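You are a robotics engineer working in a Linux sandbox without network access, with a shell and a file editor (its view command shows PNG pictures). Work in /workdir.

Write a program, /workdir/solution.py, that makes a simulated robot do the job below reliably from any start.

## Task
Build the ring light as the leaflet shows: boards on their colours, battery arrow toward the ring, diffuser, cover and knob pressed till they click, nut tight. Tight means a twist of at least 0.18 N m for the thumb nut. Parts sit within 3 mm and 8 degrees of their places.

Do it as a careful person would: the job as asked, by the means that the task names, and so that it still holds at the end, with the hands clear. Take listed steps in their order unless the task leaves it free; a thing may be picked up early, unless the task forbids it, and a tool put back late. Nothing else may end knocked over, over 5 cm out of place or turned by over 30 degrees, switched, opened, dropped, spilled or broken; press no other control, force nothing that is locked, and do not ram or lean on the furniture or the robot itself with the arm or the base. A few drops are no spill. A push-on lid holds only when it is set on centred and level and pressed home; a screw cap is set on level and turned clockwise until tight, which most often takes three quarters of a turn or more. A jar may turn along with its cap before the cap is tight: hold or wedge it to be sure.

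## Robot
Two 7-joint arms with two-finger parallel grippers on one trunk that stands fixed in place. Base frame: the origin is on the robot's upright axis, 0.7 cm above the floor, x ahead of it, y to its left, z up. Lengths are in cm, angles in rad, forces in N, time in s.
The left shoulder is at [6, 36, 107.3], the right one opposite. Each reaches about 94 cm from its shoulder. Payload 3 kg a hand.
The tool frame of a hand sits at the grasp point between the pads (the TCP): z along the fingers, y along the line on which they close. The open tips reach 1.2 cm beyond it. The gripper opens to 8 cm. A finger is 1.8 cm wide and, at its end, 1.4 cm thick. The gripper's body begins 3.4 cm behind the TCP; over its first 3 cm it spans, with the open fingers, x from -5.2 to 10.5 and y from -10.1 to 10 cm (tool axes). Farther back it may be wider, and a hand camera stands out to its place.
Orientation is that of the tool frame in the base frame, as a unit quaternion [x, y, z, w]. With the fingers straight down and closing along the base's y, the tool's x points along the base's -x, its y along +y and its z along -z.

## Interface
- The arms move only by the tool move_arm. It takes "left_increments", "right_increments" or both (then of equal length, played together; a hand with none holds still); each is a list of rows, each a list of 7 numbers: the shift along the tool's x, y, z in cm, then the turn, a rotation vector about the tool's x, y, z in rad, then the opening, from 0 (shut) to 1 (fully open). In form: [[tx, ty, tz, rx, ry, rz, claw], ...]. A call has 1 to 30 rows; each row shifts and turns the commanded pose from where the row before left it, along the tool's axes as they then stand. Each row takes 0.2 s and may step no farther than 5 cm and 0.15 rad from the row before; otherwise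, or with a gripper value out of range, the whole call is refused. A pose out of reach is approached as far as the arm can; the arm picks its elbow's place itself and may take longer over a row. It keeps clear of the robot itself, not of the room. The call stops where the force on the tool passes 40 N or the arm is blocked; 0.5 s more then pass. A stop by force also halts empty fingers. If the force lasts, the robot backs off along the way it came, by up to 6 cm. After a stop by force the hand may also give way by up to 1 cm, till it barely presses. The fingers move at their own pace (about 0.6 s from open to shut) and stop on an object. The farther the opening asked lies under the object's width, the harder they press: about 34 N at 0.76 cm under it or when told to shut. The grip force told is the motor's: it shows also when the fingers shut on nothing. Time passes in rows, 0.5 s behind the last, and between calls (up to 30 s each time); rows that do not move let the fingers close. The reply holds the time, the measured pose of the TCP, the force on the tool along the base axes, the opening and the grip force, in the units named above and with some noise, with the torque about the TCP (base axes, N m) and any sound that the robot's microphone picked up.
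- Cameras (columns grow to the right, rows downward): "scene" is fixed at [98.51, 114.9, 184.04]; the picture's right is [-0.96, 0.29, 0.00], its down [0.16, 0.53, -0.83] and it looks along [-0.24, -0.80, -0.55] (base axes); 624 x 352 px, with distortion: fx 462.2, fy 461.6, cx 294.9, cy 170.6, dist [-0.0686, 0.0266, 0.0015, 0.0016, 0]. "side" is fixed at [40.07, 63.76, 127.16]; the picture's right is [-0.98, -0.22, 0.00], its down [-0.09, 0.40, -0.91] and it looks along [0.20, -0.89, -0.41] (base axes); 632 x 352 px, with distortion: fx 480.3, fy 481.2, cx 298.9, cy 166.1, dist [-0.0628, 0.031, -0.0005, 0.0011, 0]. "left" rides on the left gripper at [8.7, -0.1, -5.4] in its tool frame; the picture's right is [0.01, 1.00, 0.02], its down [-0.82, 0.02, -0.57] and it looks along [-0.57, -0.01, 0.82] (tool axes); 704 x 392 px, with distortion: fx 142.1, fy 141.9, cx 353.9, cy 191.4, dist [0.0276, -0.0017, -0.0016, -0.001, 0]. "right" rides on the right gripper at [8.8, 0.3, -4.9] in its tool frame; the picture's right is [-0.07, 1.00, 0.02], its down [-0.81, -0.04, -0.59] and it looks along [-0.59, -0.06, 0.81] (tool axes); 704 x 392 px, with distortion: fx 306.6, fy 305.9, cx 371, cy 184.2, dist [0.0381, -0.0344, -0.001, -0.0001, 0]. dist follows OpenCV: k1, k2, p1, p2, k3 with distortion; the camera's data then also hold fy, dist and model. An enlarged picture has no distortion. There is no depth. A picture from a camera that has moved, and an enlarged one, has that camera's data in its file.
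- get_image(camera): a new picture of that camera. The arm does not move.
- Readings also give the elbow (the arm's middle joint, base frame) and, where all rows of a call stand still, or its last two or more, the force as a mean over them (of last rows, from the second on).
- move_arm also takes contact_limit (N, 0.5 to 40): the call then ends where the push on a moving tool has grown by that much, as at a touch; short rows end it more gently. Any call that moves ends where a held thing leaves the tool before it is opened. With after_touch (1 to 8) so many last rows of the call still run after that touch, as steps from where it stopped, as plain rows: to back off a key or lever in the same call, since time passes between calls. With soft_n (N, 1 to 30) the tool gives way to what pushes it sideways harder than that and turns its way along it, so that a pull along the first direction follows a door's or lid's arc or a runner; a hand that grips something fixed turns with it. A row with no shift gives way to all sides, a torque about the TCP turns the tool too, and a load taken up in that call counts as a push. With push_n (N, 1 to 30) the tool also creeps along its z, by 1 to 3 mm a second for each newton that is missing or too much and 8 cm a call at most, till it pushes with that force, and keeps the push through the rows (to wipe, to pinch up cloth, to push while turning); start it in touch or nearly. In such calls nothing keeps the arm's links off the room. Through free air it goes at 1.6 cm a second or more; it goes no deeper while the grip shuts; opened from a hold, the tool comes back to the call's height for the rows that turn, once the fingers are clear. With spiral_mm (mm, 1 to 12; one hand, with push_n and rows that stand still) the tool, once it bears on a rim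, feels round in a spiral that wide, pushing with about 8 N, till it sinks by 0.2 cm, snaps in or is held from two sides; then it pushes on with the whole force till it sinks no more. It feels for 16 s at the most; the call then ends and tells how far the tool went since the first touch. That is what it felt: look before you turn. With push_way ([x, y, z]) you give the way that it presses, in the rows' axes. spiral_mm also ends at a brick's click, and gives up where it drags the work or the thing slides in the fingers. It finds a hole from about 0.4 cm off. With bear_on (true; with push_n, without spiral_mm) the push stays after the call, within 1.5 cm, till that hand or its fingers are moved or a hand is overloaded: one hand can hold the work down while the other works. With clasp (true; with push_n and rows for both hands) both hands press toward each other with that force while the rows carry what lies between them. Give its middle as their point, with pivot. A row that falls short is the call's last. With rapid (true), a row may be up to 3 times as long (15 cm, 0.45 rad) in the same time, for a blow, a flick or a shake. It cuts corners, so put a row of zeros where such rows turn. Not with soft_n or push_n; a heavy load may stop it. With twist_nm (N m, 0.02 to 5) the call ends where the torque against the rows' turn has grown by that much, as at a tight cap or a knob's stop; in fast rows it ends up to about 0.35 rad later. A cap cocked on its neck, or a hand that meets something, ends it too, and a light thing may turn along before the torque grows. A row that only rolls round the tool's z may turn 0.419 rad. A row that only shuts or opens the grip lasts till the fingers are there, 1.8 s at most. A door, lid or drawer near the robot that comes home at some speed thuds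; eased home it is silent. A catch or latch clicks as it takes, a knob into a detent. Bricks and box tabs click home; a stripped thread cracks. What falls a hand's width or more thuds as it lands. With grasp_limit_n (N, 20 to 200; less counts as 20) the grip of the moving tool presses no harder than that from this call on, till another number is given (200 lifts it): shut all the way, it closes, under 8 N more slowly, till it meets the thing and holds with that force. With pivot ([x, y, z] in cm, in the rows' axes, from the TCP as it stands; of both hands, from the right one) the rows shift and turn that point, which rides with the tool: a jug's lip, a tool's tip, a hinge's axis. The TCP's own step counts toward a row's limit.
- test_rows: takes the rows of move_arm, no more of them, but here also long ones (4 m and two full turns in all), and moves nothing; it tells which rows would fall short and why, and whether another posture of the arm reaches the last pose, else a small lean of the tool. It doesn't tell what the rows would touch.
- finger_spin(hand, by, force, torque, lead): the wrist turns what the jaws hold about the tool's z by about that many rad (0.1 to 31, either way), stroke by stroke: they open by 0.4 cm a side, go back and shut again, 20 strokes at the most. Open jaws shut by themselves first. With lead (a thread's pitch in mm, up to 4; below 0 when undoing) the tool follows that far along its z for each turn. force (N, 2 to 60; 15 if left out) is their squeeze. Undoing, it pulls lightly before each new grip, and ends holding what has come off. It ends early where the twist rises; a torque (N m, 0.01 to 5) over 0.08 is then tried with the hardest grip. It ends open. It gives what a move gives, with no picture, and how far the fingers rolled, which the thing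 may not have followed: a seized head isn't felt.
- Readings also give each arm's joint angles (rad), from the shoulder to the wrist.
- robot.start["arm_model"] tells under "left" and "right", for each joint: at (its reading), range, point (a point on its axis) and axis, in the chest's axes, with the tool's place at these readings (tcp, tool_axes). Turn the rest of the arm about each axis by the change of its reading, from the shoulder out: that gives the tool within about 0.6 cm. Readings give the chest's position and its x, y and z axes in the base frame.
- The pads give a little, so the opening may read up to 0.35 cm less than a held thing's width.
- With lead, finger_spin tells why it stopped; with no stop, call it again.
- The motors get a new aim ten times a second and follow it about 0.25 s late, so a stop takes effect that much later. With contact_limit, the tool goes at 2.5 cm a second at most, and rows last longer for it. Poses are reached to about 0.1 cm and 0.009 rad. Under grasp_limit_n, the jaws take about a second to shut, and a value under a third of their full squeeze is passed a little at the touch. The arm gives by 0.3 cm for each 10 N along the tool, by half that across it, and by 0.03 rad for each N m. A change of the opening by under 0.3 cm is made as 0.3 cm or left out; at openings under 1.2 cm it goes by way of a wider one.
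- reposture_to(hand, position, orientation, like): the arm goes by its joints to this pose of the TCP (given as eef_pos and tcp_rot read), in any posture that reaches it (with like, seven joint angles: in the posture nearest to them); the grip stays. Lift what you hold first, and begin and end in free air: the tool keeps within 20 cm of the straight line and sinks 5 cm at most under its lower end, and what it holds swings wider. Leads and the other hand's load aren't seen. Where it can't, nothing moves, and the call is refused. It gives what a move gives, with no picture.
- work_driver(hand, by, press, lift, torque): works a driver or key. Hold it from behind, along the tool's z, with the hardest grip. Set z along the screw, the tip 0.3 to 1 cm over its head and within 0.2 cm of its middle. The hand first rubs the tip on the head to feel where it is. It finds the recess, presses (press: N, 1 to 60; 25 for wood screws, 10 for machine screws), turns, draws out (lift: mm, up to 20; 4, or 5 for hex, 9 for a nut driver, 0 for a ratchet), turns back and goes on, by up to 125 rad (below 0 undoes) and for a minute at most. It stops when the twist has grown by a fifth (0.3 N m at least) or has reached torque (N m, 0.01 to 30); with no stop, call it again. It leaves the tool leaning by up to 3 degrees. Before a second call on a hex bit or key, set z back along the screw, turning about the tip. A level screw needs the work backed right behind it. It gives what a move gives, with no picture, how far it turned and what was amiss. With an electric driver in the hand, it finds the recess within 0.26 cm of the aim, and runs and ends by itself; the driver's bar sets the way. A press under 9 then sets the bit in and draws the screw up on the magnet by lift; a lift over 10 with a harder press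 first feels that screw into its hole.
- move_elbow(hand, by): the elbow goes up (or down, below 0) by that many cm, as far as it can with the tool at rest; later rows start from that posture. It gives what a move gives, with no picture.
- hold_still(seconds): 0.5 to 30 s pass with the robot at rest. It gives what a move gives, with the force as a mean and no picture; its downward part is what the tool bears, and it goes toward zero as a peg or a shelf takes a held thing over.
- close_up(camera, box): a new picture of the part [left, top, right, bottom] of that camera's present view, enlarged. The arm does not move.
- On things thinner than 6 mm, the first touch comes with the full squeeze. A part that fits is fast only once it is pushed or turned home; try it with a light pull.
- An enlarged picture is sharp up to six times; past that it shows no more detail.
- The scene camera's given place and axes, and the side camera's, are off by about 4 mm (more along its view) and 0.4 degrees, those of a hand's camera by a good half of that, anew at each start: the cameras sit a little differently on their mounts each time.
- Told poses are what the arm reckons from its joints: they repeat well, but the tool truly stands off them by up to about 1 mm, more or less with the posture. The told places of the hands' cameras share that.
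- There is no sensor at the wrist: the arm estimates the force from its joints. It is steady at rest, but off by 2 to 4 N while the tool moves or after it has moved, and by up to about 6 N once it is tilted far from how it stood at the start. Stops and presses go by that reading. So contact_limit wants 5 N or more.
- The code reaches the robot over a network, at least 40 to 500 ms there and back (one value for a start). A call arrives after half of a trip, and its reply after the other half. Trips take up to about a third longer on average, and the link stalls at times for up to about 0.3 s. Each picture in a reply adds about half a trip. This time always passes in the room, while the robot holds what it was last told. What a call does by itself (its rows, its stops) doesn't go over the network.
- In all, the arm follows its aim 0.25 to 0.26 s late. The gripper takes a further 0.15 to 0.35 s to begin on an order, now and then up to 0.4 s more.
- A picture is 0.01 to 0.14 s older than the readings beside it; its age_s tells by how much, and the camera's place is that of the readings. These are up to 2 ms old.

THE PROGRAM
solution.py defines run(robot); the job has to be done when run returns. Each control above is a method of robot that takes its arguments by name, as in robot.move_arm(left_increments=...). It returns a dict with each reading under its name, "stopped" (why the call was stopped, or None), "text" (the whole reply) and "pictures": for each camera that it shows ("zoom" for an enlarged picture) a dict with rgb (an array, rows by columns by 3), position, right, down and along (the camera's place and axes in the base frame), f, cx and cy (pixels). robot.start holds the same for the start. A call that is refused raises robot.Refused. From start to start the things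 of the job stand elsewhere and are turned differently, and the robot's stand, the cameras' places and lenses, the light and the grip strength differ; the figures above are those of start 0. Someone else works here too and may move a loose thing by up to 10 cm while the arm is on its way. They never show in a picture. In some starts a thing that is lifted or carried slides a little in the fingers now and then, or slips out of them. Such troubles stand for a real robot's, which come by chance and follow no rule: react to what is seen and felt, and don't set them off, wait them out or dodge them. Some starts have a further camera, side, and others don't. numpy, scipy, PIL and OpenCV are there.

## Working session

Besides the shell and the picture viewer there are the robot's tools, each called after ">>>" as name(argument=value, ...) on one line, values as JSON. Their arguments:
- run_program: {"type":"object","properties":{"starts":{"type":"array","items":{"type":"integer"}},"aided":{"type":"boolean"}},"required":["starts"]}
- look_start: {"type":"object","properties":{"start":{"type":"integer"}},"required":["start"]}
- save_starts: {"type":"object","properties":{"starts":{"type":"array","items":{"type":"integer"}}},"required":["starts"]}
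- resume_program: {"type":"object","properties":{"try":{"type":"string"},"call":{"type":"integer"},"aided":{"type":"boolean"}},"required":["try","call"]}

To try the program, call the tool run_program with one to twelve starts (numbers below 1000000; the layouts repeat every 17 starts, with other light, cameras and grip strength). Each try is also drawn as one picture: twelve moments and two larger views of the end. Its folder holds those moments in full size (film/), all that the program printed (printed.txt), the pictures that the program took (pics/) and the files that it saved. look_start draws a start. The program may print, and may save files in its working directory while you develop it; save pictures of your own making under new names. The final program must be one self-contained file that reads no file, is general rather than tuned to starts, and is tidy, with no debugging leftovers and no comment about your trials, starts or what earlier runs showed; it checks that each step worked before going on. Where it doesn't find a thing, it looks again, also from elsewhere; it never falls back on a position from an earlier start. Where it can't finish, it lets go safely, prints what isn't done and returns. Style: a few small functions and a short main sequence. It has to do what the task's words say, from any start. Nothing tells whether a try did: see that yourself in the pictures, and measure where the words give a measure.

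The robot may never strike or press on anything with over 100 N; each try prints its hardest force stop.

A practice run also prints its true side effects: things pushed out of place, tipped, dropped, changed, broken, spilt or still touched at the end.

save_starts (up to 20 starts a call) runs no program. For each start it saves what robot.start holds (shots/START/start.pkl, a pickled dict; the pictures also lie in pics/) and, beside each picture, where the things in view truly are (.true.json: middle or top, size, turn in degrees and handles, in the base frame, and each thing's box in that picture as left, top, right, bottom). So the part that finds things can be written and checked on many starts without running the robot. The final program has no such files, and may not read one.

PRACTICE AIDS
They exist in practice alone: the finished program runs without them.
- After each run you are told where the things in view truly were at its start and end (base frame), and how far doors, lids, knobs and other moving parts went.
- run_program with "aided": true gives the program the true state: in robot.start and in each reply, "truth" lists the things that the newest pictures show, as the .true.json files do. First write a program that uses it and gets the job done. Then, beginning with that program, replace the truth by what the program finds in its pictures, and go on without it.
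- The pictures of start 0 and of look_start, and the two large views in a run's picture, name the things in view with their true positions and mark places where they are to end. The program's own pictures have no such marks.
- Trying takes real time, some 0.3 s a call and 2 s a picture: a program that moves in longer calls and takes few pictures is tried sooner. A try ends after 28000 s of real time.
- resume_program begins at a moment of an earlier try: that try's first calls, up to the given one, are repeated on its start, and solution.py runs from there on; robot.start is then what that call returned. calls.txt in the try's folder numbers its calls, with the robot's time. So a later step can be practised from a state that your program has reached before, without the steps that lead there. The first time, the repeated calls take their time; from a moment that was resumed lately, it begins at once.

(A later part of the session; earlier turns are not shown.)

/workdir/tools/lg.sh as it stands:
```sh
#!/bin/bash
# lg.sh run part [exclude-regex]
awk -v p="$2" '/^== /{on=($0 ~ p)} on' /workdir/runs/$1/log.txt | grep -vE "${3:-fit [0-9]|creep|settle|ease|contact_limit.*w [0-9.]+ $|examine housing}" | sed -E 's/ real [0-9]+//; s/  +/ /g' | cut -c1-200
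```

```bash
cd /workdir && cat src/d_parts.py src/e_find.py src/f_plan.py
```

```text
# ---------------------------------------------------------------- what is known of the work place

# A way to hold a part: the pose of the fingertips in its frame, its width there, and how poor a
# hold it is. One of MAKESHIFT or more serves only to bring the part to a better place.
Hold = namedtuple("Hold", "tips width cost")
ROUND, MAKESHIFT = 15, 5


@dataclass(eq=False)
class Part:
    name: str
    shape: Shape
    seats: list = ()     # its places in the housing's frame
    holds: list = ()
    period: int = 360    # the turn after which it looks the same
    entry: float = 1.0   # how far above its seat it can first meet the housing
    rest: float = 0.1    # how far above its seat it may stand once it is set in
    fasten: object = None
    pose: np.ndarray = None

    def leeway(self, shift, rise, tilt, turn):
        """A span for fitting it; a round part has no turn to find."""
        return [shift, shift, rise, tilt, tilt, turn * (self.period > ROUND)]


class Bench:
    """The working arm, the things in front of it, and what it holds."""

    def __init__(self, robot, parts):
        self.arm, self.mount = Arm(robot, "right"), np.eye(4)
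        self.housing, self.easel, self.loose = Part("housing", HOUSING), Part("easel", EASEL), parts
        self.level, self.scale, self.counter = 0.0, 1.0, np.inf
        self.mat, self.tint = np.ones(CHART.shape[:2], bool), None
        self.held = self.taken_from = None
        self.grip = self.seen_grip = None  # the held part's pose in the hand: true, and as it looks

    def solids(self, but=None):
        if self.held:
            self.held.pose = self.arm.pose @ self.grip
        return [(part.shape, part.pose) for part in [self.housing, self.easel, *self.loose]
                if part is not but and part.pose is not None]

    def look(self, points, part=None):
        """A view of the points, in which everything but the part may be in the way."""
        blockers = hand_solids(self.arm.pose, self.arm.width) + (self.solids(part) if part else [])
        load = [(self.held.shape, self.held.pose)] if self.held not in (None, part) else []
        return View(self.arm.picture(points), self.mount, blockers, load)


class Relief:
    """The height of all that stands on and beside the bench, widened by a margin."""
    CELL = 0.1

    def __init__(self, bench, margin, but=None):
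        floor = min(bench.level, but.pose[2, 3]) if but else bench.level
        self.heights = np.full((EXTENT / self.CELL).astype(int), floor, np.float32)
        self.heights[:, self.cell(np.array([0, bench.counter]))[1] + 1:] += 30
        for shape, pose in bench.solids(but):
            points = apply(pose, shape.surface(3))
            np.maximum.at(self.heights, self.cell(points), np.float32(points[:, 2]))
        brush = cv2.getStructuringElement(cv2.MORPH_ELLIPSE, (2 * round(margin / self.CELL) + 1,) * 2)
        self.heights = cv2.dilate(self.heights, brush)

    def cell(self, points):
        at = np.clip((points[..., :2] - CORNER) / self.CELL, 0, np.array(self.heights.shape) - 1)
        return at[..., 0].astype(int), at[..., 1].astype(int)

    def height(self, points):
        return self.heights[self.cell(points)]

    def gap(self, pose, points):
        points = apply(pose, points)
        return (points[:, 2] - self.height(points)).min()


def travel(bench, goal):
    """Goes to a goal on a low way that keeps the hand and its load clear of everything."""
    arm, relief, stride = bench.arm, Relief(bench, 1.0, bench.held), 1.5 if bench.held else 4
    cloud = np.vstack([hand_points(arm.width), hand_points(arm.opening)])
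    if bench.held:
        cloud = np.vstack([cloud, apply(bench.grip, bench.held.shape.surface(16) * [1, 1, 0])])

    def route(radius):
        ways = [(pose[:3, 3] - arm.shoulder)[:2] for pose in (arm.aim, goal)]
        inward = [frame(*way * min(0, radius / norm(way) - 1)) for way in ways]
        path = np.array(arm.path([inward[0] @ arm.aim, inward[1] @ goal, goal], 0.8 * stride))
        lowest = np.array([pose[2, 3] + max(2, 0.7 * stride) - relief.gap(pose, cloud) for pose in path])
        apart = abs(np.subtract(*np.indices((len(path),) * 2)))
        lowest = (lowest - 0.8 * np.maximum(apart - 1, 0)).max(1)
        path[:, 2, 3] = lowest if bench.held else np.maximum(lowest, path[:, 2, 3])
        return len(path) + 3 * path[:, 2, 3].max() + 50 * max(71, *map(arm.stretch, path)), path

    path = min(map(route, (99, 74, 66, 58)), key=lambda option: option[0])[1]
    for leg in (path[:1], path[1:], [goal]):
        if not np.allclose(arm.aim, leg[-1]):
            arm.reach(*leg, stride=stride)


# ---------------------------------------------------------------- finding and measuring the things

SURE = 0.5
STANDS = (0, -18, 12)
SLIDES = np.outer([0, 0.1, 0.3, 0.9], [1, 0.3, 1, 0, 0.3, 0])


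def survey(bench, stand):
    """Wide pictures of the whole work place, from stations turned about the shoulder by stand."""
    arm, views = bench.arm, []
    arm.opening = OPEN
    for bearing, pitch in ((-12, 14), (28, 14), (32, 0), (10, 0), (-14, 0)):
        travel(bench, frame(*arm.shoulder, stand + bearing) @ hand(60 - 0.3 * pitch, 0, 5, 0, pitch))
        views.append(bench.look(apply(arm.pose @ arm.camera, [[-0.8, -0.6, 1], [0.8, 0.3, 1]])))
    return views


def look_from(bench, part, pose, yaw, pitch=0, aside=0):
    """A view of the part at this pose, with the hand turned and, as near as it can, leaning so."""
    arm, relief = bench.arm, Relief(bench, 1.0)
    corners = apply(pose, part.shape.box(2))
    away = 15 + 0.38 * norm(corners[0] - corners[-1])
    arm.opening = OPEN
    for lean in sorted(range(-45, 61, 3), key=lambda lean: abs(lean - pitch)):
        tool = hand(0, 0, 0, yaw, lean)
        target = apply(tool @ arm.camera, [aside, -0.14 * away, away])
        tool = frame(*corners.mean(0) - target) @ tool
        if arm.strain(tool) < np.inf and relief.gap(tool, hand_points(OPEN)) > 1:
            travel(bench, tool)
            return [bench.look(corners, part)]
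    return []


def best_fit(views, shape, poses, span):
    fits = [fit(views, shape, pose, rigid(pose), span) for pose in poses]
    return max(fits, key=lambda found: found.quality, default=Fit(None, 0, []))


def sightings(bench, views, part, lifts=(0,)):
    """Poses at which the views show the part's colour and outline, the likeliest first."""
    shape, found, poses = part.shape, [], []
    face = np.median(shape.heights[shape.colours == shape.colour]) * bench.scale
    heights = (0.2 * face, face) if shape is COVER else (face,)
    claimed = Relief(bench, 0).height(CHART) > bench.level + 9
    claimed |= norm(CHART - bench.arm.shoulder[:2], axis=2) > 98
    for other, pose in bench.solids(part):
        places = apply(inv(pose), np.insert(CHART, 2, pose[2, 3], axis=2))[..., :2]
        claimed |= other.read(other.colours, places) == shape.colour
    for lift in lifts:
        chart = np.min([likeness(views, bench.level + lift + height, shape.colour, bench.tint)
                        for height in heights], 0)
        chart[ndimage.binary_dilation(claimed, iterations=2)] = 0
        chart[~bench.mat] *= 0.6
        found += [(score, x, y, bench.level + lift, yaw) for score, x, y, yaw in
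                  candidates(chart, shape, bench.scale, range(0, part.period, 5), 4)]
    for _, *place in sorted(found, reverse=True):
        if all(norm(pose[:2, 3] - place[:2]) > 2 for pose in poses):
            poses.append(sized(frame(*place), bench.scale))
    return poses


def glimpse(views, part, guess):
    """The part's best fit near a guess, in wide views."""
    return best_fit(views, part.shape, [guess], part.leeway(1, 0.4, 0, 0.15))


def take_stock(bench, views):
    """Notes where the loose parts lie, as far as wide views tell."""
    for part in bench.loose:
        if part.pose is None or glimpse(views, part, part.pose).quality < SURE:
            fits = (glimpse(views, part, guess) for guess in sightings(bench, views, part))
            part.pose = next((found.pose for found in fits if found.quality > 0.8 * SURE), part.pose)


def examine(bench, part, guess):
    """Measures the part from two sides, as guessed, turned or aslant; tells if it is there."""
    views = [view for turn in (-40, 45)
             for view in look_from(bench, part, guess, bench.arm.bearing(guess) + turn)]
    ends = [guess, guess @ frame(yaw=180)] if part.shape is BATTERY else [guess]
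    found = best_fit(views, part.shape, ends, part.leeway(1, 0.4, 0, 0.15))
    turns = [guess @ frame(yaw=turn) for turn in range(0, part.period, 30)]
    for starts, leeway in ((turns, (1.8, 0.4, 0, 0.3)), (ends, (1.2, 1.2, 0.4, 0.25))):
        if 0.2 < found.quality < 0.85 and part is not bench.housing:
            other = best_fit(views, part.shape, starts + [found.pose], part.leeway(*leeway))
            found = other if other.quality > found.quality + 0.06 else found
    if found.quality > 1.15 * SURE:
        part.pose, (x, y, z) = found.pose, found.pose[:3, 3]
        if abs(z - bench.level) < 0.3 and tilt_of(part.pose) < 3:
            part.pose = sized(frame(x, y, bench.level, yaw_of(part.pose)), bench.scale)
    return found.quality > 1.15 * SURE


def locate(bench, part):
    """Measures the part where it was last; failing that, looks for it from several stands."""
    if part.pose is not None and examine(bench, part, part.pose):
        return
    for stand in STANDS:
        views = survey(bench, stand)
        take_stock(bench, views)
        guesses = sightings(bench, views, part, (0, 1.1, 2.2, 3.3))
        guesses[1:] = sorted(guesses[1:], key=lambda guess: -glimpse(views, part, guess).quality)
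        if any(examine(bench, part, guess) for guess in guesses[:4]):
            return
    raise Trouble(f"the {part.name} is not to be seen")


def least_shift(view, shape, pose, axes, spans):
    """The fit within the first span, or within a later and wider one if that is clearly better."""
    best = Fit(pose, 0, [])
    for span in spans:
        found = fit([view], shape, pose, axes, span)
        best = found if found.quality > best.quality + 0.15 else best
    return best


def track(bench, part, views, spot=None):
    """Adds a close view of the part (or of a spot on it) to the views, and refines its pose."""
    axes = rigid(part.pose if spot is None else part.pose @ spot)
    around = apply(part.pose, part.shape.box(1.2) if spot is None else 1.05 * part.shape.points)
    if spot is not None:
        around = around[norm(around - axes[:3, 3], axis=1) < 12 * bench.scale]
    views.append(bench.look(around, part))
    spans = np.outer([0.1, 0.4, 1.2], part.leeway(1, 0, 0, 0.07))
    found = least_shift(views[-1], part.shape, part.pose, axes, spans)
    if found.quality < (0.55 if bench.held else 0.9) * SURE:
        raise Trouble(f"the {part.name} is no longer where it was")
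    part.pose = fit(views, part.shape, found.pose, axes, spans[0]).pose


def check_grip(bench):
    """Makes sure that the part is still held, and measures how far it has slid."""
    arm, part = bench.arm, bench.held
    before = arm.pose @ bench.seen_grip
    view = bench.look(apply(before, part.shape.box(1.5)), part)
    found = least_shift(view, part.shape, before, arm.pose, SLIDES)
    if found.quality < SURE or arm.width < 0.4:
        raise Trouble(f"the {part.name} has slipped")
    slide = inv(arm.pose) @ found.pose @ inv(bench.seen_grip)
    bench.grip, bench.seen_grip = slide @ bench.grip, slide @ bench.seen_grip


def find_housing(bench, views):
    """Finds the bench's level, and the housing and its size, in wide views."""
    bench.level = work_level(views) - 0.6
    bench.tint = usual_tint(views, bench.level)
    guesses = [sized(guess, scale) for guess in sightings(bench, views, bench.housing)[:2]
               for scale in np.arange(0.9, 1.11, 0.025)]
    found = best_fit(views, HOUSING, guesses, bench.housing.leeway(1.2, 1, 0, 0.08))
    if found.quality < 0.7 * SURE:
        raise Trouble("the housing is not to be seen")
    bench.housing.pose = found.pose


def find_surroundings(bench, views):
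    """Finds the mat, the leaflet that leans at its back and the counter on its left."""
    radius = norm(CHART - bench.housing.pose[:2, 3], axis=2)
    bench.tint = usual_tint(views, bench.level, abs(abs(radius - POCKET) - 4.5) < 1)
    green, paper = (likeness(views, bench.level, colour, bench.tint) for colour in (MAT, GREY))
    patches = ndimage.label(ndimage.binary_opening(green > 0.6, iterations=2))[0]
    bare = patches == np.bincount(patches[patches > 0]).argmax()
    corners = cv2.boxPoints(cv2.minAreaRect(cv2.findNonZero(np.uint8(bare))))
    bench.mat = cv2.fillPoly(np.uint8(bare), [np.int32(corners)], 1) > 0
    bench.counter = CHART[bare][:, 1].max() + 3.5
    border = paper * ~bare * np.roll(bare, 10, axis=0)
    feet = [frame(x, y, bench.level, yaw)
            for _, x, y, yaw in candidates(border, LEAFLET, 1, range(-30, 31), 1)]
    bench.easel.pose = best_fit(views, LEAFLET, feet, [1, 0, 0, 0, 0, 0.03]).pose


def feel_level(bench):
    """Touches the mat inside the ring with the shut fingers, to learn its exact height."""
    arm, housing = bench.arm, bench.housing
    tools = [rigid(housing.pose @ frame(0, y)) @ hand(0, 0, TIP + 2, yaw)
             for y in (-4.1, 4.1) for yaw in (90, 270)]
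    arm.opening = 0
    travel(bench, min(tools, key=lambda tool: arm.strain(tool) + arm.stretch(tool)))
    arm.touch_down(6)
    bench.level = housing.pose[2, 3] = arm.pose[2, 3] - TIP
    arm.ease()
    arm.shift([0, 0, 4.5], stride=1)


def calibrate(bench):
    """Looks at the housing from all round to learn its size and how the camera truly sits."""
    housing = bench.housing
    views = [view for stand in ((0, 0, 14), (0, 0, -14), (-80, 12, 0), (90, 12, 8), (180, 42, 0))
             for view in look_from(bench, housing, housing.pose, *stand)]
    for reach in (1, 0.2, 0.1):
        span, slack = housing.leeway(reach, reach, 0, reach / 25), housing.leeway(1, 1, 0.02, 0.04)
        fits = [fit([view], HOUSING, housing.pose, rigid(housing.pose), span, slack) for view in views]
        if sum(found.quality > SURE for found in fits) < 3:
            raise Trouble("the housing is no longer where it was")
        housing.pose, change = adjust(sum((found.matches for found in fits), []), housing.pose)
        bench.mount = bench.mount @ change
        for view in views:
            view.pose = view.pose @ change
    bench.level, bench.scale = housing.pose[2, 3], norm(housing.pose[:3, 0])
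    return views


def read_pockets(bench, views):
    """Gives the boards of each colour the two pockets whose dots show it."""
    pockets = [frame(yaw=turn) @ frame(POCKET, 0, FLOOR) for turn in range(0, 360, 90)]
    for colour, shape in BOARDS.items():
        chart = likeness(views, bench.level + FLOOR, colour, bench.tint)
        pockets.sort(key=lambda pocket: chart[
            norm(CHART - (bench.housing.pose @ pocket)[:2, 3], axis=2) < 0.6].mean())
        free = pockets[2:]
        for part in bench.loose:
            if part.shape is shape:
                part.seats = free


def set_up(bench):
    for stand in STANDS:
        with suppress(Trouble):
            bench.mount = np.eye(4)
            views = survey(bench, stand)
            find_housing(bench, views)
            find_surroundings(bench, views)
            feel_level(bench)
            read_pockets(bench, calibrate(bench))
            for view in views:
                view.pose = view.pose @ bench.mount
            take_stock(bench, views)
            return
    raise Trouble("the housing is not to be seen")


# ---------------------------------------------------------------- choosing a grasp

Grasp = namedtuple("Grasp", "cost tool width opening firm")
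Plan = namedtuple("Plan", "cost grasp goal")
PITCHES = (0, 12, 22, 32, 42, -10, -18)


def grasps(part, scale):
    """Ways to hold the part; tool is the hand's pose in the part's frame."""
    for hold, pitch, room in itertools.product(part.holds, PITCHES, (1.2, 0.5)):
        tool, width = rigid(sized(np.eye(4), scale) @ hold.tips) @ on_tips(pitch), hold.width * scale
        body, opening = apply(tool, BODY) / scale, min(width + room, OPEN)
        clear = (body[:, 2] > part.shape.read(part.shape.heights, body[:, :2]) + 0.15).all()
        if clear and opening > width + 0.1:
            cost = hold.cost + abs(pitch) / 15 + 1 / (opening - width)
            yield Grasp(cost, tool, width, opening, hold.cost < MAKESHIFT)


class Planner:
    """Weighs the ways to move one part among all the others."""

    def __init__(self, bench, part):
        self.bench, self.part, self.grasps = bench, part, list(grasps(part, bench.scale))
        self.tight, self.roomy = (Relief(bench, margin, part) for margin in (0.1, 0.6))

    def effort(self, tool, opening):
        """The cost of having the hand at this pose; infinite if it can't be there."""
        cost, points = self.bench.arm.strain(tool), hand_points(opening)
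        if cost == np.inf or self.tight.gap(tool, points) < 0.05:
            return np.inf
        return cost + 3 * (self.roomy.gap(tool, points) < 0.05)

    def plan(self, start, goals, firmly=False):
        """The easiest way to take the part from start to one of the goals, or None."""
        best, arm, part = Plan(np.inf, None, None), self.bench.arm, self.part
        picks = [(grasp.cost + self.effort(rigid(start) @ grasp.tool, grasp.opening), grasp)
                 for grasp in self.grasps if grasp.firm or not firmly]
        for (first, grasp), goal, turn in itertools.product(
                sorted(picks, key=lambda pick: pick[0]), goals, range(0, 360, part.period)):
            if first >= best.cost:
                break
            goal = goal @ frame(yaw=turn)
            before, after = rigid(start) @ grasp.tool, rigid(goal) @ grasp.tool
            swing = arm.twist(after) + arm.bearing(after) - arm.twist(before) - arm.bearing(before)
            cost = first + self.effort(after, grasp.width + 0.5)
            cost += abs(swing) * (30 + part.shape.radius ** 2) / 1e4 + distance(start, goal) / 30
            if cost < best.cost:
                best = Plan(cost, grasp, goal)
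        return best if best.grasp else None

    def spots(self, beyond=0.0):
        """Poses for the part on free mat, the nearest first."""
        bench, pose = self.bench, self.part.pose
        free = bench.mat & (self.roomy.height(CHART) < bench.level + 0.1)
        free, spots = ndimage.distance_transform_edt(free) * CELL > 0.9, []
        places = CHART[::10, ::10][free[::10, ::10]]
        for turn in range(0, self.part.period, 45):
            lying = sized(frame(z=bench.level, yaw=yaw_of(pose) + turn), bench.scale)
            feet = places[:, None] + apply(lying, self.part.shape.surface(20))[:, :2]
            room = ndimage.map_coordinates(free, ((feet - CORNER) / CELL).T, order=0).all(0)
            spots += [frame(*place) @ lying for place in places[room]]
        return sorted((spot for spot in spots if distance(spot, pose) >= beyond),
                      key=lambda spot: distance(spot, pose))

    def stopover(self, seats):
        """An easy move to a free spot from which the part can be taken to a seat, or None."""
        start, ways = self.part.pose, []
        for spot in self.spots()[:240] if self.plan(start, [start]) else []:
            there, onward = self.plan(start, [spot]), self.plan(spot, seats, firmly=True)
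            if there and onward:
                ways.append(there._replace(cost=there.cost + onward.cost))
            if len(ways) == 12:
                break
        return min(ways, key=lambda way: way.cost, default=None)

    def haul(self):
        """Where shut fingertips best bear on the part, and its way to where it can be gripped."""
        pose, top = self.part.pose, self.part.shape.grid(20)
        points = apply(pose, top[ndimage.minimum_filter(top[..., 2], 3) > 0.9 * top[..., 2]])
        tools = [frame(*point, yaw) @ on_tips(pitch) for point in points[::len(points) // 60 + 1]
                 for yaw in range(0, 360, 20) for pitch in PITCHES]
        costs = [self.effort(tool, 0) + distance(tool, pose) / 4 + tool[2, 2] for tool in tools]
        for way in ((spot - pose)[:3, 3] * [1, 1, 0] for spot in self.spots(beyond=4)):
            if min(costs) < np.inf and self.plan(frame(*way) @ pose, [frame(*way) @ pose]):
                return tools[np.argmin(costs)], way
        raise Trouble(f"the {self.part.name} can't be reached where it lies")
```

```bash
cd /workdir && cat src/g_work.py src/h_main.py src/z_debug.py src/x_exp4.py
```

```text
# ---------------------------------------------------------------- handling the parts

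def pick(bench, part, grasp):
    """Closes in on the part by sight, grips it, and notes how it sits in the fingers."""
    def above(height):
        return rigid(part.pose) @ raised(grasp.tool, height)

    arm, views = bench.arm, []
    over = part.shape.top * bench.scale + 0.35 - apply(grasp.tool, PAD)[:, 2].min()
    arm.opening = grasp.opening
    travel(bench, above(7))
    track(bench, part, views)
    arm.reach(above(over), stride=2)
    track(bench, part, views)
    arm.settle(above(over))
    arm.unloaded = arm.read("ft_force")
    if arm.shift((above(0) - above(over))[:3, 3], stride=0.5, contact_limit=10):
        raise Trouble(f"the fingers met something beside the {part.name}")
    arm.grip(0)
    if abs(arm.width + 0.1 - grasp.width) > 0.3:
        raise Trouble(f"the fingers missed the {part.name}")
    views.clear()
    track(bench, part, views)
    bench.held, bench.grip, bench.taken_from = part, inv(arm.pose) @ part.pose, part.pose
    bench.seen_grip = inv(arm.pose) @ fit(views, part.shape, part.pose, arm.pose, SLIDES[1]).pose


def let_go(bench):
    """Opens the fingers a little and lifts them off."""
    bench.solids()
    bench.held = None
    bench.arm.grip(max(bench.arm.opening, bench.arm.width + 0.6))
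    bench.arm.shift([0, 0, 4.5], stride=1)


def set_down(bench, pose):
    arm = bench.arm
    travel(bench, raised(pose @ inv(bench.grip), 1.5))
    with suppress(Trouble):
        check_grip(bench)
    arm.reach(raised(pose @ inv(bench.grip), 1))
    arm.touch_down(6)
    arm.ease()
    let_go(bench)


def free_hand(bench):
    """After a mishap: lays down what is still held, and lifts the open fingers."""
    arm = bench.arm
    for _ in range(3):
        if bench.held and arm.width > 0.4:
            planner = Planner(bench, bench.held)
            spot = min([*planner.spots(), bench.taken_from],
                       key=lambda spot: distance(spot, arm.pose) / 10 + 5 * spot[2, 3]
                       + planner.effort(raised(spot @ inv(bench.grip), 1), arm.width + 1.2))
            with suppress(Trouble):
                return set_down(bench, spot)
    return let_go(bench)


def set_in(bench, part, seat):
    """Lines the held part up over its seat by sight, and lowers it in by touch."""
    def above(height):
        return raised(bench.housing.pose @ seat @ inv(bench.grip), height * bench.scale)

    def is_in():
        way_left = ((arm.pose - above(part.rest)) @ bench.grip)[2, 3]
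        arm.ease()
        return way_left < 0.22

    arm = bench.arm
    for ring in (arc(0.1)[::20], arc(0.2)[::12], arc(0.1)[10::20]):
        views = []
        travel(bench, above(part.entry + 1.8))
        for _ in range(2):
            check_grip(bench)
            track(bench, bench.housing, views, seat)
            arm.reach(above(part.entry + 0.6), stride=1)
        for offset in [(0, 0), *-ring, (0, 0)]:
            arm.settle(frame(*offset) @ above(part.entry + 0.5), bench.grip[:3, 3])
            arm.touch_down(8)
            if is_in():
                return let_go(bench)
            check_grip(bench)
        arm.move(arm.aim, push_n=14, spiral_mm=3, push_way=(-arm.pose[2, :3]).tolist())
        arm.bear(10)
        if is_in():
            return let_go(bench)
    raise Trouble(f"the {part.name} does not go in")


def drag(bench, part, tool, way):
    """Slides the part along the mat, under the shut fingertips."""
    arm = bench.arm
    arm.opening = 0
    travel(bench, raised(tool, 2))
    arm.touch_down(8)
    arm.shift(way, stride=0.3)
    arm.ease()
    arm.shift([0, 0, 4.5], stride=1)
    part.pose = frame(*way) @ part.pose


def advance(bench, part):
    """One move of the part: to its seat if that can be done, else to a better place."""
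    planner, seats = Planner(bench, part), [bench.housing.pose @ seat for seat in part.seats]
    if plan := planner.plan(part.pose, seats, firmly=True):
        pick(bench, part, plan.grasp)
        set_in(bench, part, inv(bench.housing.pose) @ plan.goal)
    elif plan := planner.stopover(seats):
        pick(bench, part, plan.grasp)
        set_down(bench, plan.goal)
    else:
        drag(bench, part, *planner.haul())


# ---------------------------------------------------------------- making the parts fast

THREAD = 0.1


def press(bench, part, times):
    """Presses on the part with the fingertips, harder and harder unless it clicks.

    A ring is spanned by open fingers.
    """
    arm, planner, top = bench.arm, Planner(bench, part), part.shape.top * bench.scale
    hole = norm(part.shape.surface(4)[:, :2], axis=1).min() * bench.scale + 0.25
    opening, offset = (OPEN, np.sqrt(hole ** 2 - 5.3 ** 2)) if hole > 5.3 else (0, 0)
    tools = [frame(*part.pose[:3, 3], yaw) @ hand(offset, 0, top + 1.8, 0)
             for yaw in yaw_of(bench.housing.pose) + np.arange(0, 360, 90)]
    for tool in sorted(tools, key=lambda tool: planner.effort(tool, opening))[:times]:
        if not arm.clicked and planner.effort(tool, opening) < np.inf:
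            arm.opening = opening
            travel(bench, raised(tool, 1))
            arm.settle(tool)
            arm.touch_down(12)
            for force in (18, 24, 29, 33):
                if not arm.clicked:
                    arm.bear(force)
            arm.ease()
            arm.shift([0, 0, 3])


def check_down(bench, part):
    locate(bench, part)
    if part.pose[2, 3] > (bench.housing.pose @ part.seats[0])[2, 3] + 0.28:
        raise Trouble(f"the {part.name} is not all the way down")


def push_in(bench, part):
    press(bench, part, 1)
    check_down(bench, part)


def snap_in(bench, part):
    press(bench, part, 4)
    if not bench.arm.clicked:
        raise Trouble(f"the {part.name} did not click")


def screw_tight(bench, nut):
    """Turns the nut down in strokes of the wrist, till it stops three fresh grips in a row.

    A stop recoils a little, so one more short stroke follows. The hand presses down all the
    while, so that the housing does not turn along.
    """
    arm, width, refusals = bench.arm, nut.holds[0].width * bench.scale, 0
    nut.pose = sized(frame(*nut.pose[:3, 3], arm.bearing(nut.pose) + 180), bench.scale)
    pick(bench, nut, Grasp(0, hand(0, 0, 0.85 * bench.scale + TIP, 0), width, width + 0.6, True))
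    bench.held, start = None, levelled(arm.pose) @ hand(0, 0, 0, 180)
    bottom = (bench.housing.pose @ nut.seats[0])[2, 3]
    while True:
        arm.bear(12)
        stroke, limit = (235, 0.26) if refusals < 3 else (24, 0.6)
        arm.move(arm.aim @ frame(yaw=stroke), push_n=12, twist_nm=limit)
        angle = arm.twist(start) - arm.twist(arm.pose)
        refusals = refusals + 1 if angle < 30 else 0
        arm.ease()
        arm.grip(width + 0.6)
        start, nut.pose = (raised(pose, -THREAD * angle / 360) for pose in (start, nut.pose))
        if refusals == 4 or nut.pose[2, 3] < bottom - 0.4:
            break
        arm.settle(start)
        arm.grip(0)
    arm.shift([0, 0, 4.5], stride=1)
    check_down(bench, nut)
    if refusals < 4:
        raise Trouble("the nut is not tight yet")


# ---------------------------------------------------------------- the job

def holds(turns, width, tip, cost=0, x=0, y=0):
    """Holds with the hand turned so, at both signs of the offsets along its own x and y."""
    return [Hold(frame(yaw=turn) @ frame(*offset, tip), width, cost)
            for turn in turns for offset in itertools.product({x, -x}, {y, -y})]


def kit():
    """The loose parts, in the order of the leaflet."""
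    by_x, by_y, around, tray = (90, 270), (0, 180), range(0, 360, ROUND), frame(TRAY, 0, FLOOR)
    board = (holds(by_y, 1.8, 0.55) + holds(by_y, 1.8, 1.05, MAKESHIFT)
             + holds(by_x, 1.4, 0.55, MAKESHIFT) + holds(by_x, 1.4, 1.05, MAKESHIFT))
    battery = (holds(by_y, 3.6, 1.1) + holds(by_y, 3.6, 1.1, MAKESHIFT, x=2)
               + holds(by_x, 6, 1.1, MAKESHIFT))
    cover = [hold for tip, cost in ((0.7, 0), (1.3, 1.2), (1.75, 2.1)) for hold in
             holds(by_y, 4.8, tip, cost) + holds(by_y, 4.8, tip, cost + MAKESHIFT + 1, x=2.7)
             + holds(by_x, 7.2, tip, cost + MAKESHIFT)
             + holds(by_x, 7.2, tip, cost + MAKESHIFT + 1, x=1.9)]
    cradle = (holds(by_x, 2.8, 0.2) + holds(by_x, 2.8, 0.2, MAKESHIFT, x=2)
              + holds(by_y, 0.85, 2.4, MAKESHIFT, y=4.18)
              + holds(by_x, 2.8, 2.4, MAKESHIFT + 2, x=4.2))
    nut = holds(around, 2.6, 0.6) + holds(around, 2.6, 1.05, MAKESHIFT)
    return [
        *[Part(f"{name} board", BOARDS[colour], [], board)
          for name, colour in (("yellow", YELLOW), ("blue", BLUE)) for _ in range(2)],
        Part("diffuser", DIFFUSER, [frame(z=FLOOR)], holds(around, 4.2, 0.5, y=POCKET), ROUND,
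             fasten=snap_in),
        Part("battery", BATTERY, [tray], battery, rest=0.45, fasten=push_in),
        Part("cover", COVER, [tray], cover, 180, entry=2.1, rest=0.15, fasten=snap_in),
        Part("cradle", CRADLE, [frame(z=HUB)], cradle, 180, entry=1.85),
        Part("nut", NUT, [frame(z=HUB + 0.8)], nut, ROUND,
             entry=1.1, rest=0.65, fasten=screw_tight),
        Part("knob", KNOB, [frame(SHAFT, 0, HUB)], holds(around, 2.2, 0.45), ROUND,
             rest=0.2, fasten=snap_in)]


def seat_taken(bench, part):
    """The number of the seat in which the part is seen to sit, or None."""
    for number, seat in enumerate(part.seats):
        offset = inv(bench.housing.pose @ seat) @ part.pose
        lift = (apply(offset, part.shape.points) - part.shape.points)[:, 2].max()
        if (norm(offset[:2, 3]) < 0.28 and lift < part.rest + 0.32
                and abs(wrap(yaw_of(offset), part.period)) <= ROUND / 2):
            return number
    return None


def build_in(bench, part):
    """Moves the part till it is seen in its seat, and makes it fast there."""
    housing, bench.arm.clicked = bench.housing, False
    for attempt in range(10):
        try:
            locate(bench, housing)
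            locate(bench, part)
            number = 0 if bench.arm.clicked else seat_taken(bench, part)
            if number is None:
                advance(bench, part)
                continue
            if part.fasten:
                part.fasten(bench, part)
            housing.shape = housing.shape.joined(part.shape, part.seats.pop(number),
                                                 part.shape in (DIFFUSER, COVER))
            return bench.loose.remove(part)
        except Trouble as trouble:
            print(f"{part.name}: {trouble}")
            free_hand(bench)
    raise Trouble(f"the {part.name} could not be fitted")


def run(robot):
    bench, idle = Bench(robot, kit()), Arm(robot, "left")
    try:
        idle.reach(hand(*idle.shoulder + [32, 2, 3], 0))
        set_up(bench)
        while bench.loose:
            build_in(bench, bench.loose[0])
        print("The ring light is built.")
    except Trouble as trouble:
        print(f"Stopped: {trouble}. Not done:", ", ".join(part.name for part in bench.loose))
    with suppress(Trouble):
        travel(bench, hand(*bench.arm.shoulder + [45, 0, 0], 0))


# ================================================================ DEBUG LAYER (practice only)
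import time, traceback, pickle, zlib, base64
np.set_printoptions(precision=2, suppress=True, linewidth=200)
LOGF = open('log.txt', 'w'); G = dict(n=0, bench=None, pic=0, tag='', truth={}, t0=time.time())
def log(*a): print(*a, file=LOGF, flush=True)
def extra(r): return ' | '.join(l.split('; the commanded')[0] for l in r['text'].split('\n') if not l.startswith(('left_','right_','time','chest','right joints','left joints')))
def draw(view, shape, pose, txt=''):
    im = np.clip(255*(view.rgb[..., ::-1]/255)**.7, 0, 255).astype(np.uint8).copy()
    for u in view.project(apply(pose, shape.points)[view.shown(shape, pose)]):
        cv2.circle(im, tuple(int(round(x*8)) for x in u), 9, (0, 0, 255), -1, cv2.LINE_AA, 3)
    cv2.putText(im, txt, (3, 40), 0, .7, (255, 0, 255), 2); return im
def ps(p): return 'None' if p is None else '[%.2f %.2f %.2f y%.1f t%.1f]' % (*p[:3, 3], yaw_of(p), tilt_of(p))
_fit = fit
def fit(views, shape, pose, axes, span, slack=0.0):
    f = _fit(views, shape, pose, axes, span, slack)
    if G['tag'] not in ('take_stock', 'find_housing'):
        d = step_of(inv(axes) @ f.pose @ inv(pose) @ axes); G['n'] += 1
        log('      fit', G['n'], G['tag'], 'v%d dof%d q%.2f' % (len(views), np.count_nonzero(span), f.quality), 'n%d' % sum(len(m.points) for m in f.matches), 'mm', (d[:3]*10).round(1), 'deg', np.degrees(d[3:]).round(1))
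        if views: cv2.imwrite('f%03d.jpg' % G['n'], draw(views[-1], shape, f.pose, '%d %s %.2f' % (G['n'], G['tag'], f.quality)), [cv2.IMWRITE_JPEG_QUALITY, 70])
    return f
def wrapf(name, before=None, after=None):
    f = globals()[name]
    def g(*a, **k):
        old = G['tag']; G['tag'] = name
        if before: log(before(*a, **k))
        try: r = f(*a, **k)
        except Trouble as e:
            log('  TROUBLE in', name, str(e)[:90]); raise
        finally: G['tag'] = old
        if after: log(after(r, *a, **k))
        return r
    globals()[name] = g
def now(): return 'call %d t=%.0f real %.0f' % (G['calls'], G['bench'].arm.reading['time'], time.time()-G['t0'])
wrapf('build_in', lambda b, p: '== %s %s' % (p.name, now()))
wrapf('survey', lambda b, s: '  survey %s %s' % (s, now()))
wrapf('take_stock', None, lambda r, b, v: '  stock ' + ' '.join(p.name[:6]+ps(p.pose) for p in b.loose))
wrapf('find_housing', None, lambda r, b, v: '  housing %s level %.2f' % (ps(b.housing.pose), b.level))
wrapf('find_surroundings', None, lambda r, b, v: '  easel %s counter %.1f tint %s' % (ps(b.easel.pose), b.counter, b.tint))
wrapf('calibrate', None, lambda r, b: '  cal %s s %.4f mount %s' % (ps(b.housing.pose), b.scale, list(step_of(b.mount).round(4).tolist())))
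wrapf('examine', None, lambda r, b, p, g: '  examine %s %s -> %s %s %s' % (p.name, ps(g), r, ps(p.pose), now()))
wrapf('feel_level', None, lambda r, b: '  felt %.2f' % b.level)
wrapf('drag', lambda b, p, t, w: '  drag %s at %s pitch %.0f twist %.0f stretch %.1f way %s %s' % (p.name, (inv(p.pose)@t)[:3, 3], np.degrees(np.arcsin(t[2, 0])), b.arm.twist(t), b.arm.stretch(t), w, now()))
wrapf('track'); wrapf('check_grip')
wrapf('pick', lambda b, p, g: '  pick %s pitch %.0f w %.2f open %.2f h %.2f twist %.0f stretch %.1f %s' % (p.name, np.degrees(np.arcsin(g.tool[2, 0])), g.width, g.opening, g.tool[2, 3], b.arm.twist(rigid(p.pose)@g.tool), b.arm.stretch(rigid(p.pose)@g.tool), now()),
      lambda r, b, p, g: '  picked w %.2f F %.0f' % (b.arm.width, b.arm.read('grip_force')))
def _si(b, p, s): G['seat'] = s; t = b.housing.pose@s@inv(b.grip); return '  set_in twist %.0f stretch %.1f %s' % (b.arm.twist(t), b.arm.stretch(t), now())
wrapf('set_in', _si)
wrapf('set_down', lambda b, p: '  set_down %s %s' % (ps(p), now()))
wrapf('free_hand', lambda b: '  free_hand w %.2f %s' % (b.arm.width, now()))
def tz(b): return ' '.join('%s %s' % (t['name'][-6:], t['foot_top_z']) for t in b.arm.robot.get_image(camera='right').get('truth', []) if 'housing' in t['name'] or 'pack' in t['name'])
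wrapf('press', lambda b, p, n: '  press %s %s' % (tz(b) if n == 1 else '', now()), lambda r, b, p, n: '  pressed %s' % (tz(b) if n == 1 else '')); wrapf('screw_tight', lambda b, p: '  screw %s' % now())
wrapf('seat_taken', None, lambda r, b, p: '  seat_taken %s %s' % (r, ps(min((inv(b.housing.pose@s)@p.pose for s in p.seats), key=lambda o: norm(o[:3, 3])))))
def wrapm(name):
    f = getattr(Arm, name)
    def g(self, *a, **k):
        c0 = G['calls']; r = f(self, *a, **k); b = G['bench']
        rel = (inv(rigid(b.housing.pose@G['seat']))@self.pose@rigid(b.grip)) if b.held and 'seat' in G else None
        if name == 'settle':
            pt = a[1] if len(a) > 1 else (0, 0, 0); log('    settle', G['calls']-c0, (apply(a[0], pt)-apply(self.pose, pt))*10)
        elif name != 'move' or r or set(k)-{'stride'} or 'heard' in self.reading['text']:
            log('    '+name, [x for x in a if np.isscalar(x)], sorted(set(k)-{'stride'}), G['calls']-c0, 'F', self.read('ft_force')-self.unloaded, 'rel '+ps(rel) if rel is not None and norm(rel[:3, 3]) < 4 else 'tcp %s tw %.0f Mz %.2f w %.2f' % (self.pose[:3, 3], self.twist(self.pose), self.read('moment')[2], self.width), extra(self.reading)[:150], *([(t['name'][-5:], t['yaw'], t['foot_top_z'][0]) for t in self.robot.get_image(camera='right').get('truth', []) if 'housing' in t['name'] or 'nut' in t['name']] if 'twist_nm' in k else []))
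        return r
    setattr(Arm, name, g)
for n_ in ('move', 'bear', 'ease', 'settle'): wrapm(n_)
G['joined'] = []; ALLS = [*BOARDS.values(), DIFFUSER, BATTERY, COVER, CRADLE, NUT, KNOB]
_joined = Shape.joined
def joined(self, o, pose, snug): G['joined'].append((ALLS.index(o), pose, snug)); return _joined(self, o, pose, snug)
Shape.joined = joined
def state(b):
    a = b.arm
    return dict(b={k: getattr(b, k) for k in ('mount', 'level', 'scale', 'counter', 'tint', 'mat')}, H=b.housing.pose, E=b.easel.pose, J=list(G['joined']), calls=G['calls'],
                loose=[(p.pose, p.seats) for p in b.loose], a=dict({k: getattr(a, k) for k in ('shoulder', 'camera', 'aim', 'opening', 'clicked', 'unloaded')}, lens=dict(a.lens, rgb=a.lens['rgb']*0)))
def restore(S, robot=None):
    b = Bench.__new__(Bench); a = b.arm = Arm.__new__(Arm); vars(b).update(S['b']); vars(a).update(S['a'], robot=robot, side='right', reading=robot and robot.start)
    b.housing, b.easel = Part('housing', HOUSING, pose=S['H']), Part('easel', EASEL, pose=S['E']); b.loose = kit()[-len(S['loose']):]; b.held = b.grip = b.taken_from = None
    for p, (pose, seats) in zip(b.loose, S['loose']): p.pose, p.seats = pose, seats
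    for i, pose, snug in S['J']: b.housing.shape = b.housing.shape.joined(ALLS[i], pose, snug)
    G['bench'] = b; G['calls'] = S['calls']; return b
def saving(name):
    f = globals()[name]
    def g(b, p):
        if p is not b.housing: open('s%04d.pkz' % G['calls'], 'wb').write(zlib.compress(pickle.dumps(state(b))))
        return f(b, p)
    globals()[name] = g
saving('locate'); saving('advance')
_binit = Bench.__init__
def binit(self, *a): _binit(self, *a); G['bench'] = self
Bench.__init__ = binit
class Spy:
    def __init__(s, r): s.r = r; s.start = r.start; s.Refused = r.Refused; G['calls'] = 0
    def __getattr__(s, n):
        def f(**k): G['calls'] += 1; return getattr(s.r, n)(**k)
        return f
_run = run
def run(robot):
    try: _run(Spy(robot))
    except Exception: log(traceback.format_exc()); print(traceback.format_exc()[-400:])
    log('END', now())

def build_in(bench, part):
    for p in sorted(bench.loose, key=lambda p: -p.pose[0, 3])[:5] + [q for q in bench.loose if q.name in ('diffuser', 'cradle', 'nut')]:
        try:
            locate(bench, p); before = p.pose; t = time.time()
            pl = Planner(bench, p)
            if 'board' in p.name:   # force a leaning hand near the end
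                eff = pl.effort; pl.effort = lambda tool, o: eff(tool, o) + (bench.arm.stretch(tool) if o == 0 else 0)
            h = pl.haul(); log('haul time %.1f' % (time.time()-t))
            drag(bench, p, *h); locate(bench, p)
            log('RESULT', p.name, h[1], (p.pose-before)[:3, 3], wrap(yaw_of(p.pose)-yaw_of(before)))
        except Trouble as e: log('RESULT', p.name, e)
    raise Trouble('experiment over')
```

```bash
cd /workdir && grep -v "^      fit" runs/025_start198/log.txt | cut -c1-220 | tail -70; cat tools/sh.sh; cat tools/t13.py
```

```text
  survey 0 call 1 t=0 real 2
  housing [75.45 -14.53 74.41 y-101.1 t0.0] level 74.90
  easel [89.55 -13.25 74.90 y-0.6 t0.0] counter 24.0 tint [-0.13 -0.25  5.22]
    bear [6] [] 6 F [-1.7 -1.3  5.7] tcp [ 71.62 -13.69  76.62] tw -75 Mz 0.15 w 0.00 
    ease [] [] 2 F [-0.5 -0.3  0.5] tcp [ 71.58 -13.78  76.69] tw -75 Mz 0.15 w 0.00 
  felt 75.42
  cal [74.78 -14.96 75.42 y-101.3 t0.0] s 0.9370 mount [-0.0191, -0.2746, -0.7246, -0.0031, -0.0041, 0.0002]
  stock yellow[67.97 -53.87 75.48 y-177.2 t0.0] yellow[75.79 -53.39 75.57 y166.1 t0.0] blue b[60.45 -53.62 75.63 y-174.4 t0.0] blue b[84.38 -51.83 75.54 y-136.8 t0.0] diffus[75.18 10.35 75.57 y-0.0 t0.0] batter[62.40 -37
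  examine blue board [84.38 -51.83 75.54 y-136.8 t0.0] -> True [84.35 -51.89 75.42 y-136.8 t0.0] call 39 t=98 real 96
haul time 0.5
  drag blue board at [-1.21 -5.63  1.89] pitch 42 twist 123 stretch 59.7 way [ 3.15 -3.11  0.  ] call 39 t=98 real 97
    bear [8] [] 10 F [-1.8 -1.   7.7] tcp [ 81.47 -47.25  77.1 ] tw 123 Mz 0.12 w 0.00 
    ease [] [] 3 F [0.2 1.2 1.2] tcp [ 84.62 -50.28  77.12] tw 125 Mz -0.01 w 0.00 
  examine blue board [87.50 -55.00 75.42 y-136.8 t0.0] -> True [87.52 -54.88 75.42 y-136.6 t0.0] call 62 t=136 real 137
RESULT blue board [ 3.15 -3.11  0.  ] [ 3.17 -3.    0.  ] 0.21348398138704283
  examine cover [84.22 -35.76 75.50 y96.4 t0.0] -> True [84.16 -35.78 75.42 y96.1 t0.0] call 66 t=144 real 142
haul time 0.9
  drag cover at [-0.16  0.15  3.91] pitch -10 twist -25 stretch 66.6 way [-4.16  0.78  0.  ] call 66 t=144 real 143
    bear [8] [] 9 F [-1.4  0.2  6.7] tcp [ 84.08 -35.99  79.05] tw -25 Mz 0.04 w 0.00 
    ease [] [] 2 F [ 1.6 -0.6  1.6] tcp [ 80.02 -35.26  79.05] tw -26 Mz -0.06 w 0.00 
  examine cover [80.00 -35.00 75.42 y96.1 t0.0] -> True [80.13 -35.07 75.42 y96.1 t0.0] call 86 t=171 real 175
RESULT cover [-4.16  0.78  0.  ] [-4.03  0.71  0.  ] 0.03000402141435643
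  examine knob [83.59 -42.43 75.30 y-0.0 t0.0] -> True [83.51 -42.48 75.42 y-0.0 t0.0] call 90 t=179 real 183
haul time 0.2
  drag knob at [-0.24 -0.18  3.03] pitch -10 twist -20 stretch 66.4 way [-3.51 -2.52  0.  ] call 90 t=179 real 183
    bear [8] [] 20 F [1.2 0.9 3.8] tcp [ 83.24 -42.65  78.21] tw -20 Mz 0.14 w 0.00 
    ease [] [] 0 F [ 2.4  2.4 -0.7] tcp [ 79.75 -45.23  77.84] tw -18 Mz 0.15 w 0.00 
  examine knob [80.00 -45.00 75.42 y-0.0 t0.0] -> False [80.00 -45.00 75.42 y-0.0 t0.0] call 119 t=215 real 239
  survey 0 call 119 t=215 real 239
  stock yellow[67.97 -53.87 75.48 y-177.2 t0.0] yellow[75.79 -53.39 75.57 y166.1 t0.0] blue b[60.45 -53.62 75.63 y-174.4 t0.0] blue b[87.52 -54.88 75.42 y-136.6 t0.0] diffus[75.18 10.35 75.57 y-0.0 t0.0] batter[62.40 -37
  examine knob [83.25 -42.75 75.42 y0.0 t0.0] -> True [83.39 -42.73 75.42 y0.0 t0.0] call 133 t=242 real 264
RESULT knob [-3.51 -2.52  0.  ] [-0.12 -0.24  0.  ] 2.5067947717616335e-11
  examine yellow board [75.79 -53.39 75.57 y166.1 t0.0] -> True [75.79 -53.45 75.42 y165.9 t0.0] call 137 t=251 real 270
haul time 0.7
  drag yellow board at [ 1.48 -0.85  1.89] pitch 42 twist 128 stretch 54.2 way [4.21 0.95 0.  ] call 137 t=251 real 271
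    bear [8] [] 7 F [-3.2 -0.6  8.1] tcp [ 74.63 -52.33  77.9 ] tw 128 Mz 0.14 w 0.00 
    ease [] [] 1 F [-0.3 -0.1  0.3] tcp [ 78.79 -51.28  77.64] tw 127 Mz 0.10 w 0.00 
  examine yellow board [80.00 -52.50 75.42 y165.9 t0.0] -> True [80.14 -52.82 75.42 y163.4 t0.0] call 155 t=284 real 308
RESULT yellow board [4.21 0.95 0.  ] [4.35 0.63 0.  ] -2.5065603044859017
  examine diffuser [75.18 10.35 75.57 y-0.0 t0.0] -> True [75.21 10.30 75.42 y-0.0 t0.0] call 157 t=290 real 312
RESULT diffuser the diffuser can't be reached where it lies
  examine diffuser [75.21 10.30 75.42 y-0.0 t0.0] -> True [75.17 10.38 75.42 y0.0 t0.0] call 161 t=297 real 318
RESULT diffuser the diffuser can't be reached where it lies
  examine cradle [61.75 -1.91 75.47 y165.0 t0.0] -> True [61.66 -1.91 75.42 y165.0 t0.0] call 165 t=305 real 331
haul time 1.0
  drag cradle at [ 0.06 -1.13  2.06] pitch -0 twist 3 stretch 57.9 way [0.84 4.41 0.  ] call 165 t=305 real 332
    bear [8] [] 8 F [-2.1 -1.9  6.8] tcp [62.08 -0.87 77.36] tw 3 Mz 0.17 w 0.00 
    ease [] [] 2 F [-0.5 -1.8  1.1] tcp [62.82  3.47 77.36] tw -0 Mz 0.10 w 0.00 
  examine cradle [62.50 2.50 75.42 y165.0 t0.0] -> True [62.46 2.45 75.42 y165.0 t0.0] call 184 t=339 real 375
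RESULT cradle [0.84 4.41 0.  ] [0.8  4.36 0.  ] -0.013117303992601137
  examine nut [62.58 -26.21 75.46 y-0.0 t0.0] -> True [62.55 -26.23 75.42 y0.0 t0.0] call 188 t=347 real 381
haul time 0.3
  drag nut at [0.15 0.15 2.78] pitch -0 twist 5 stretch 49.5 way [2.45 3.73 0.  ] call 188 t=347 real 381
    bear [8] [] 9 F [-3.2 -0.3  8.2] tcp [ 62.76 -26.11  78.02] tw 5 Mz 0.15 w 0.00 
    ease [] [] 2 F [-0.1 -0.3  0.3] tcp [ 65.23 -22.35  77.99] tw 2 Mz 0.03 w 0.00 
  examine nut [65.00 -22.50 75.42 y0.0 t0.0] -> True [64.97 -22.67 75.42 y0.0 t0.0] call 208 t=373 real 419
RESULT nut [2.45 3.73 0.  ] [2.42 3.56 0.  ] 5.627214250125689e-10
END call 209 t=376 real 421
#!/bin/bash
/workdir/tools/lg.sh "$1" "$2" "$3" | sed -E "s/the right tool went since the first touch//; s/\['push_n', 'push_way', 'spiral_mm'\]/spiral/; s/\(right hand\)//; s/: the torque grew by the amount asked//; s/\['push_n', 'twist_nm'\]/T/; s/ \[\]//g; s/ call [0-9]+ t=[0-9]+$//; s/examine ([a-z ]+) \[[^]]*\] ->/ex \1/" | cut -c1-170
exec(open('/workdir/tools/off.py').read())
b=load('024_start201',sorted(int(f[-8:-4]) for f in glob.glob('/workdir/runs/024_start201/*.pkz'))[-1]); p=b.loose[0]; t=time.time()
tool,way=Planner(b,p).haul(); print(ps(p.pose),(inv(p.pose)@tool)[:3,3],b.arm.stretch(tool),b.arm.twist(tool),way,time.time()-t)
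```

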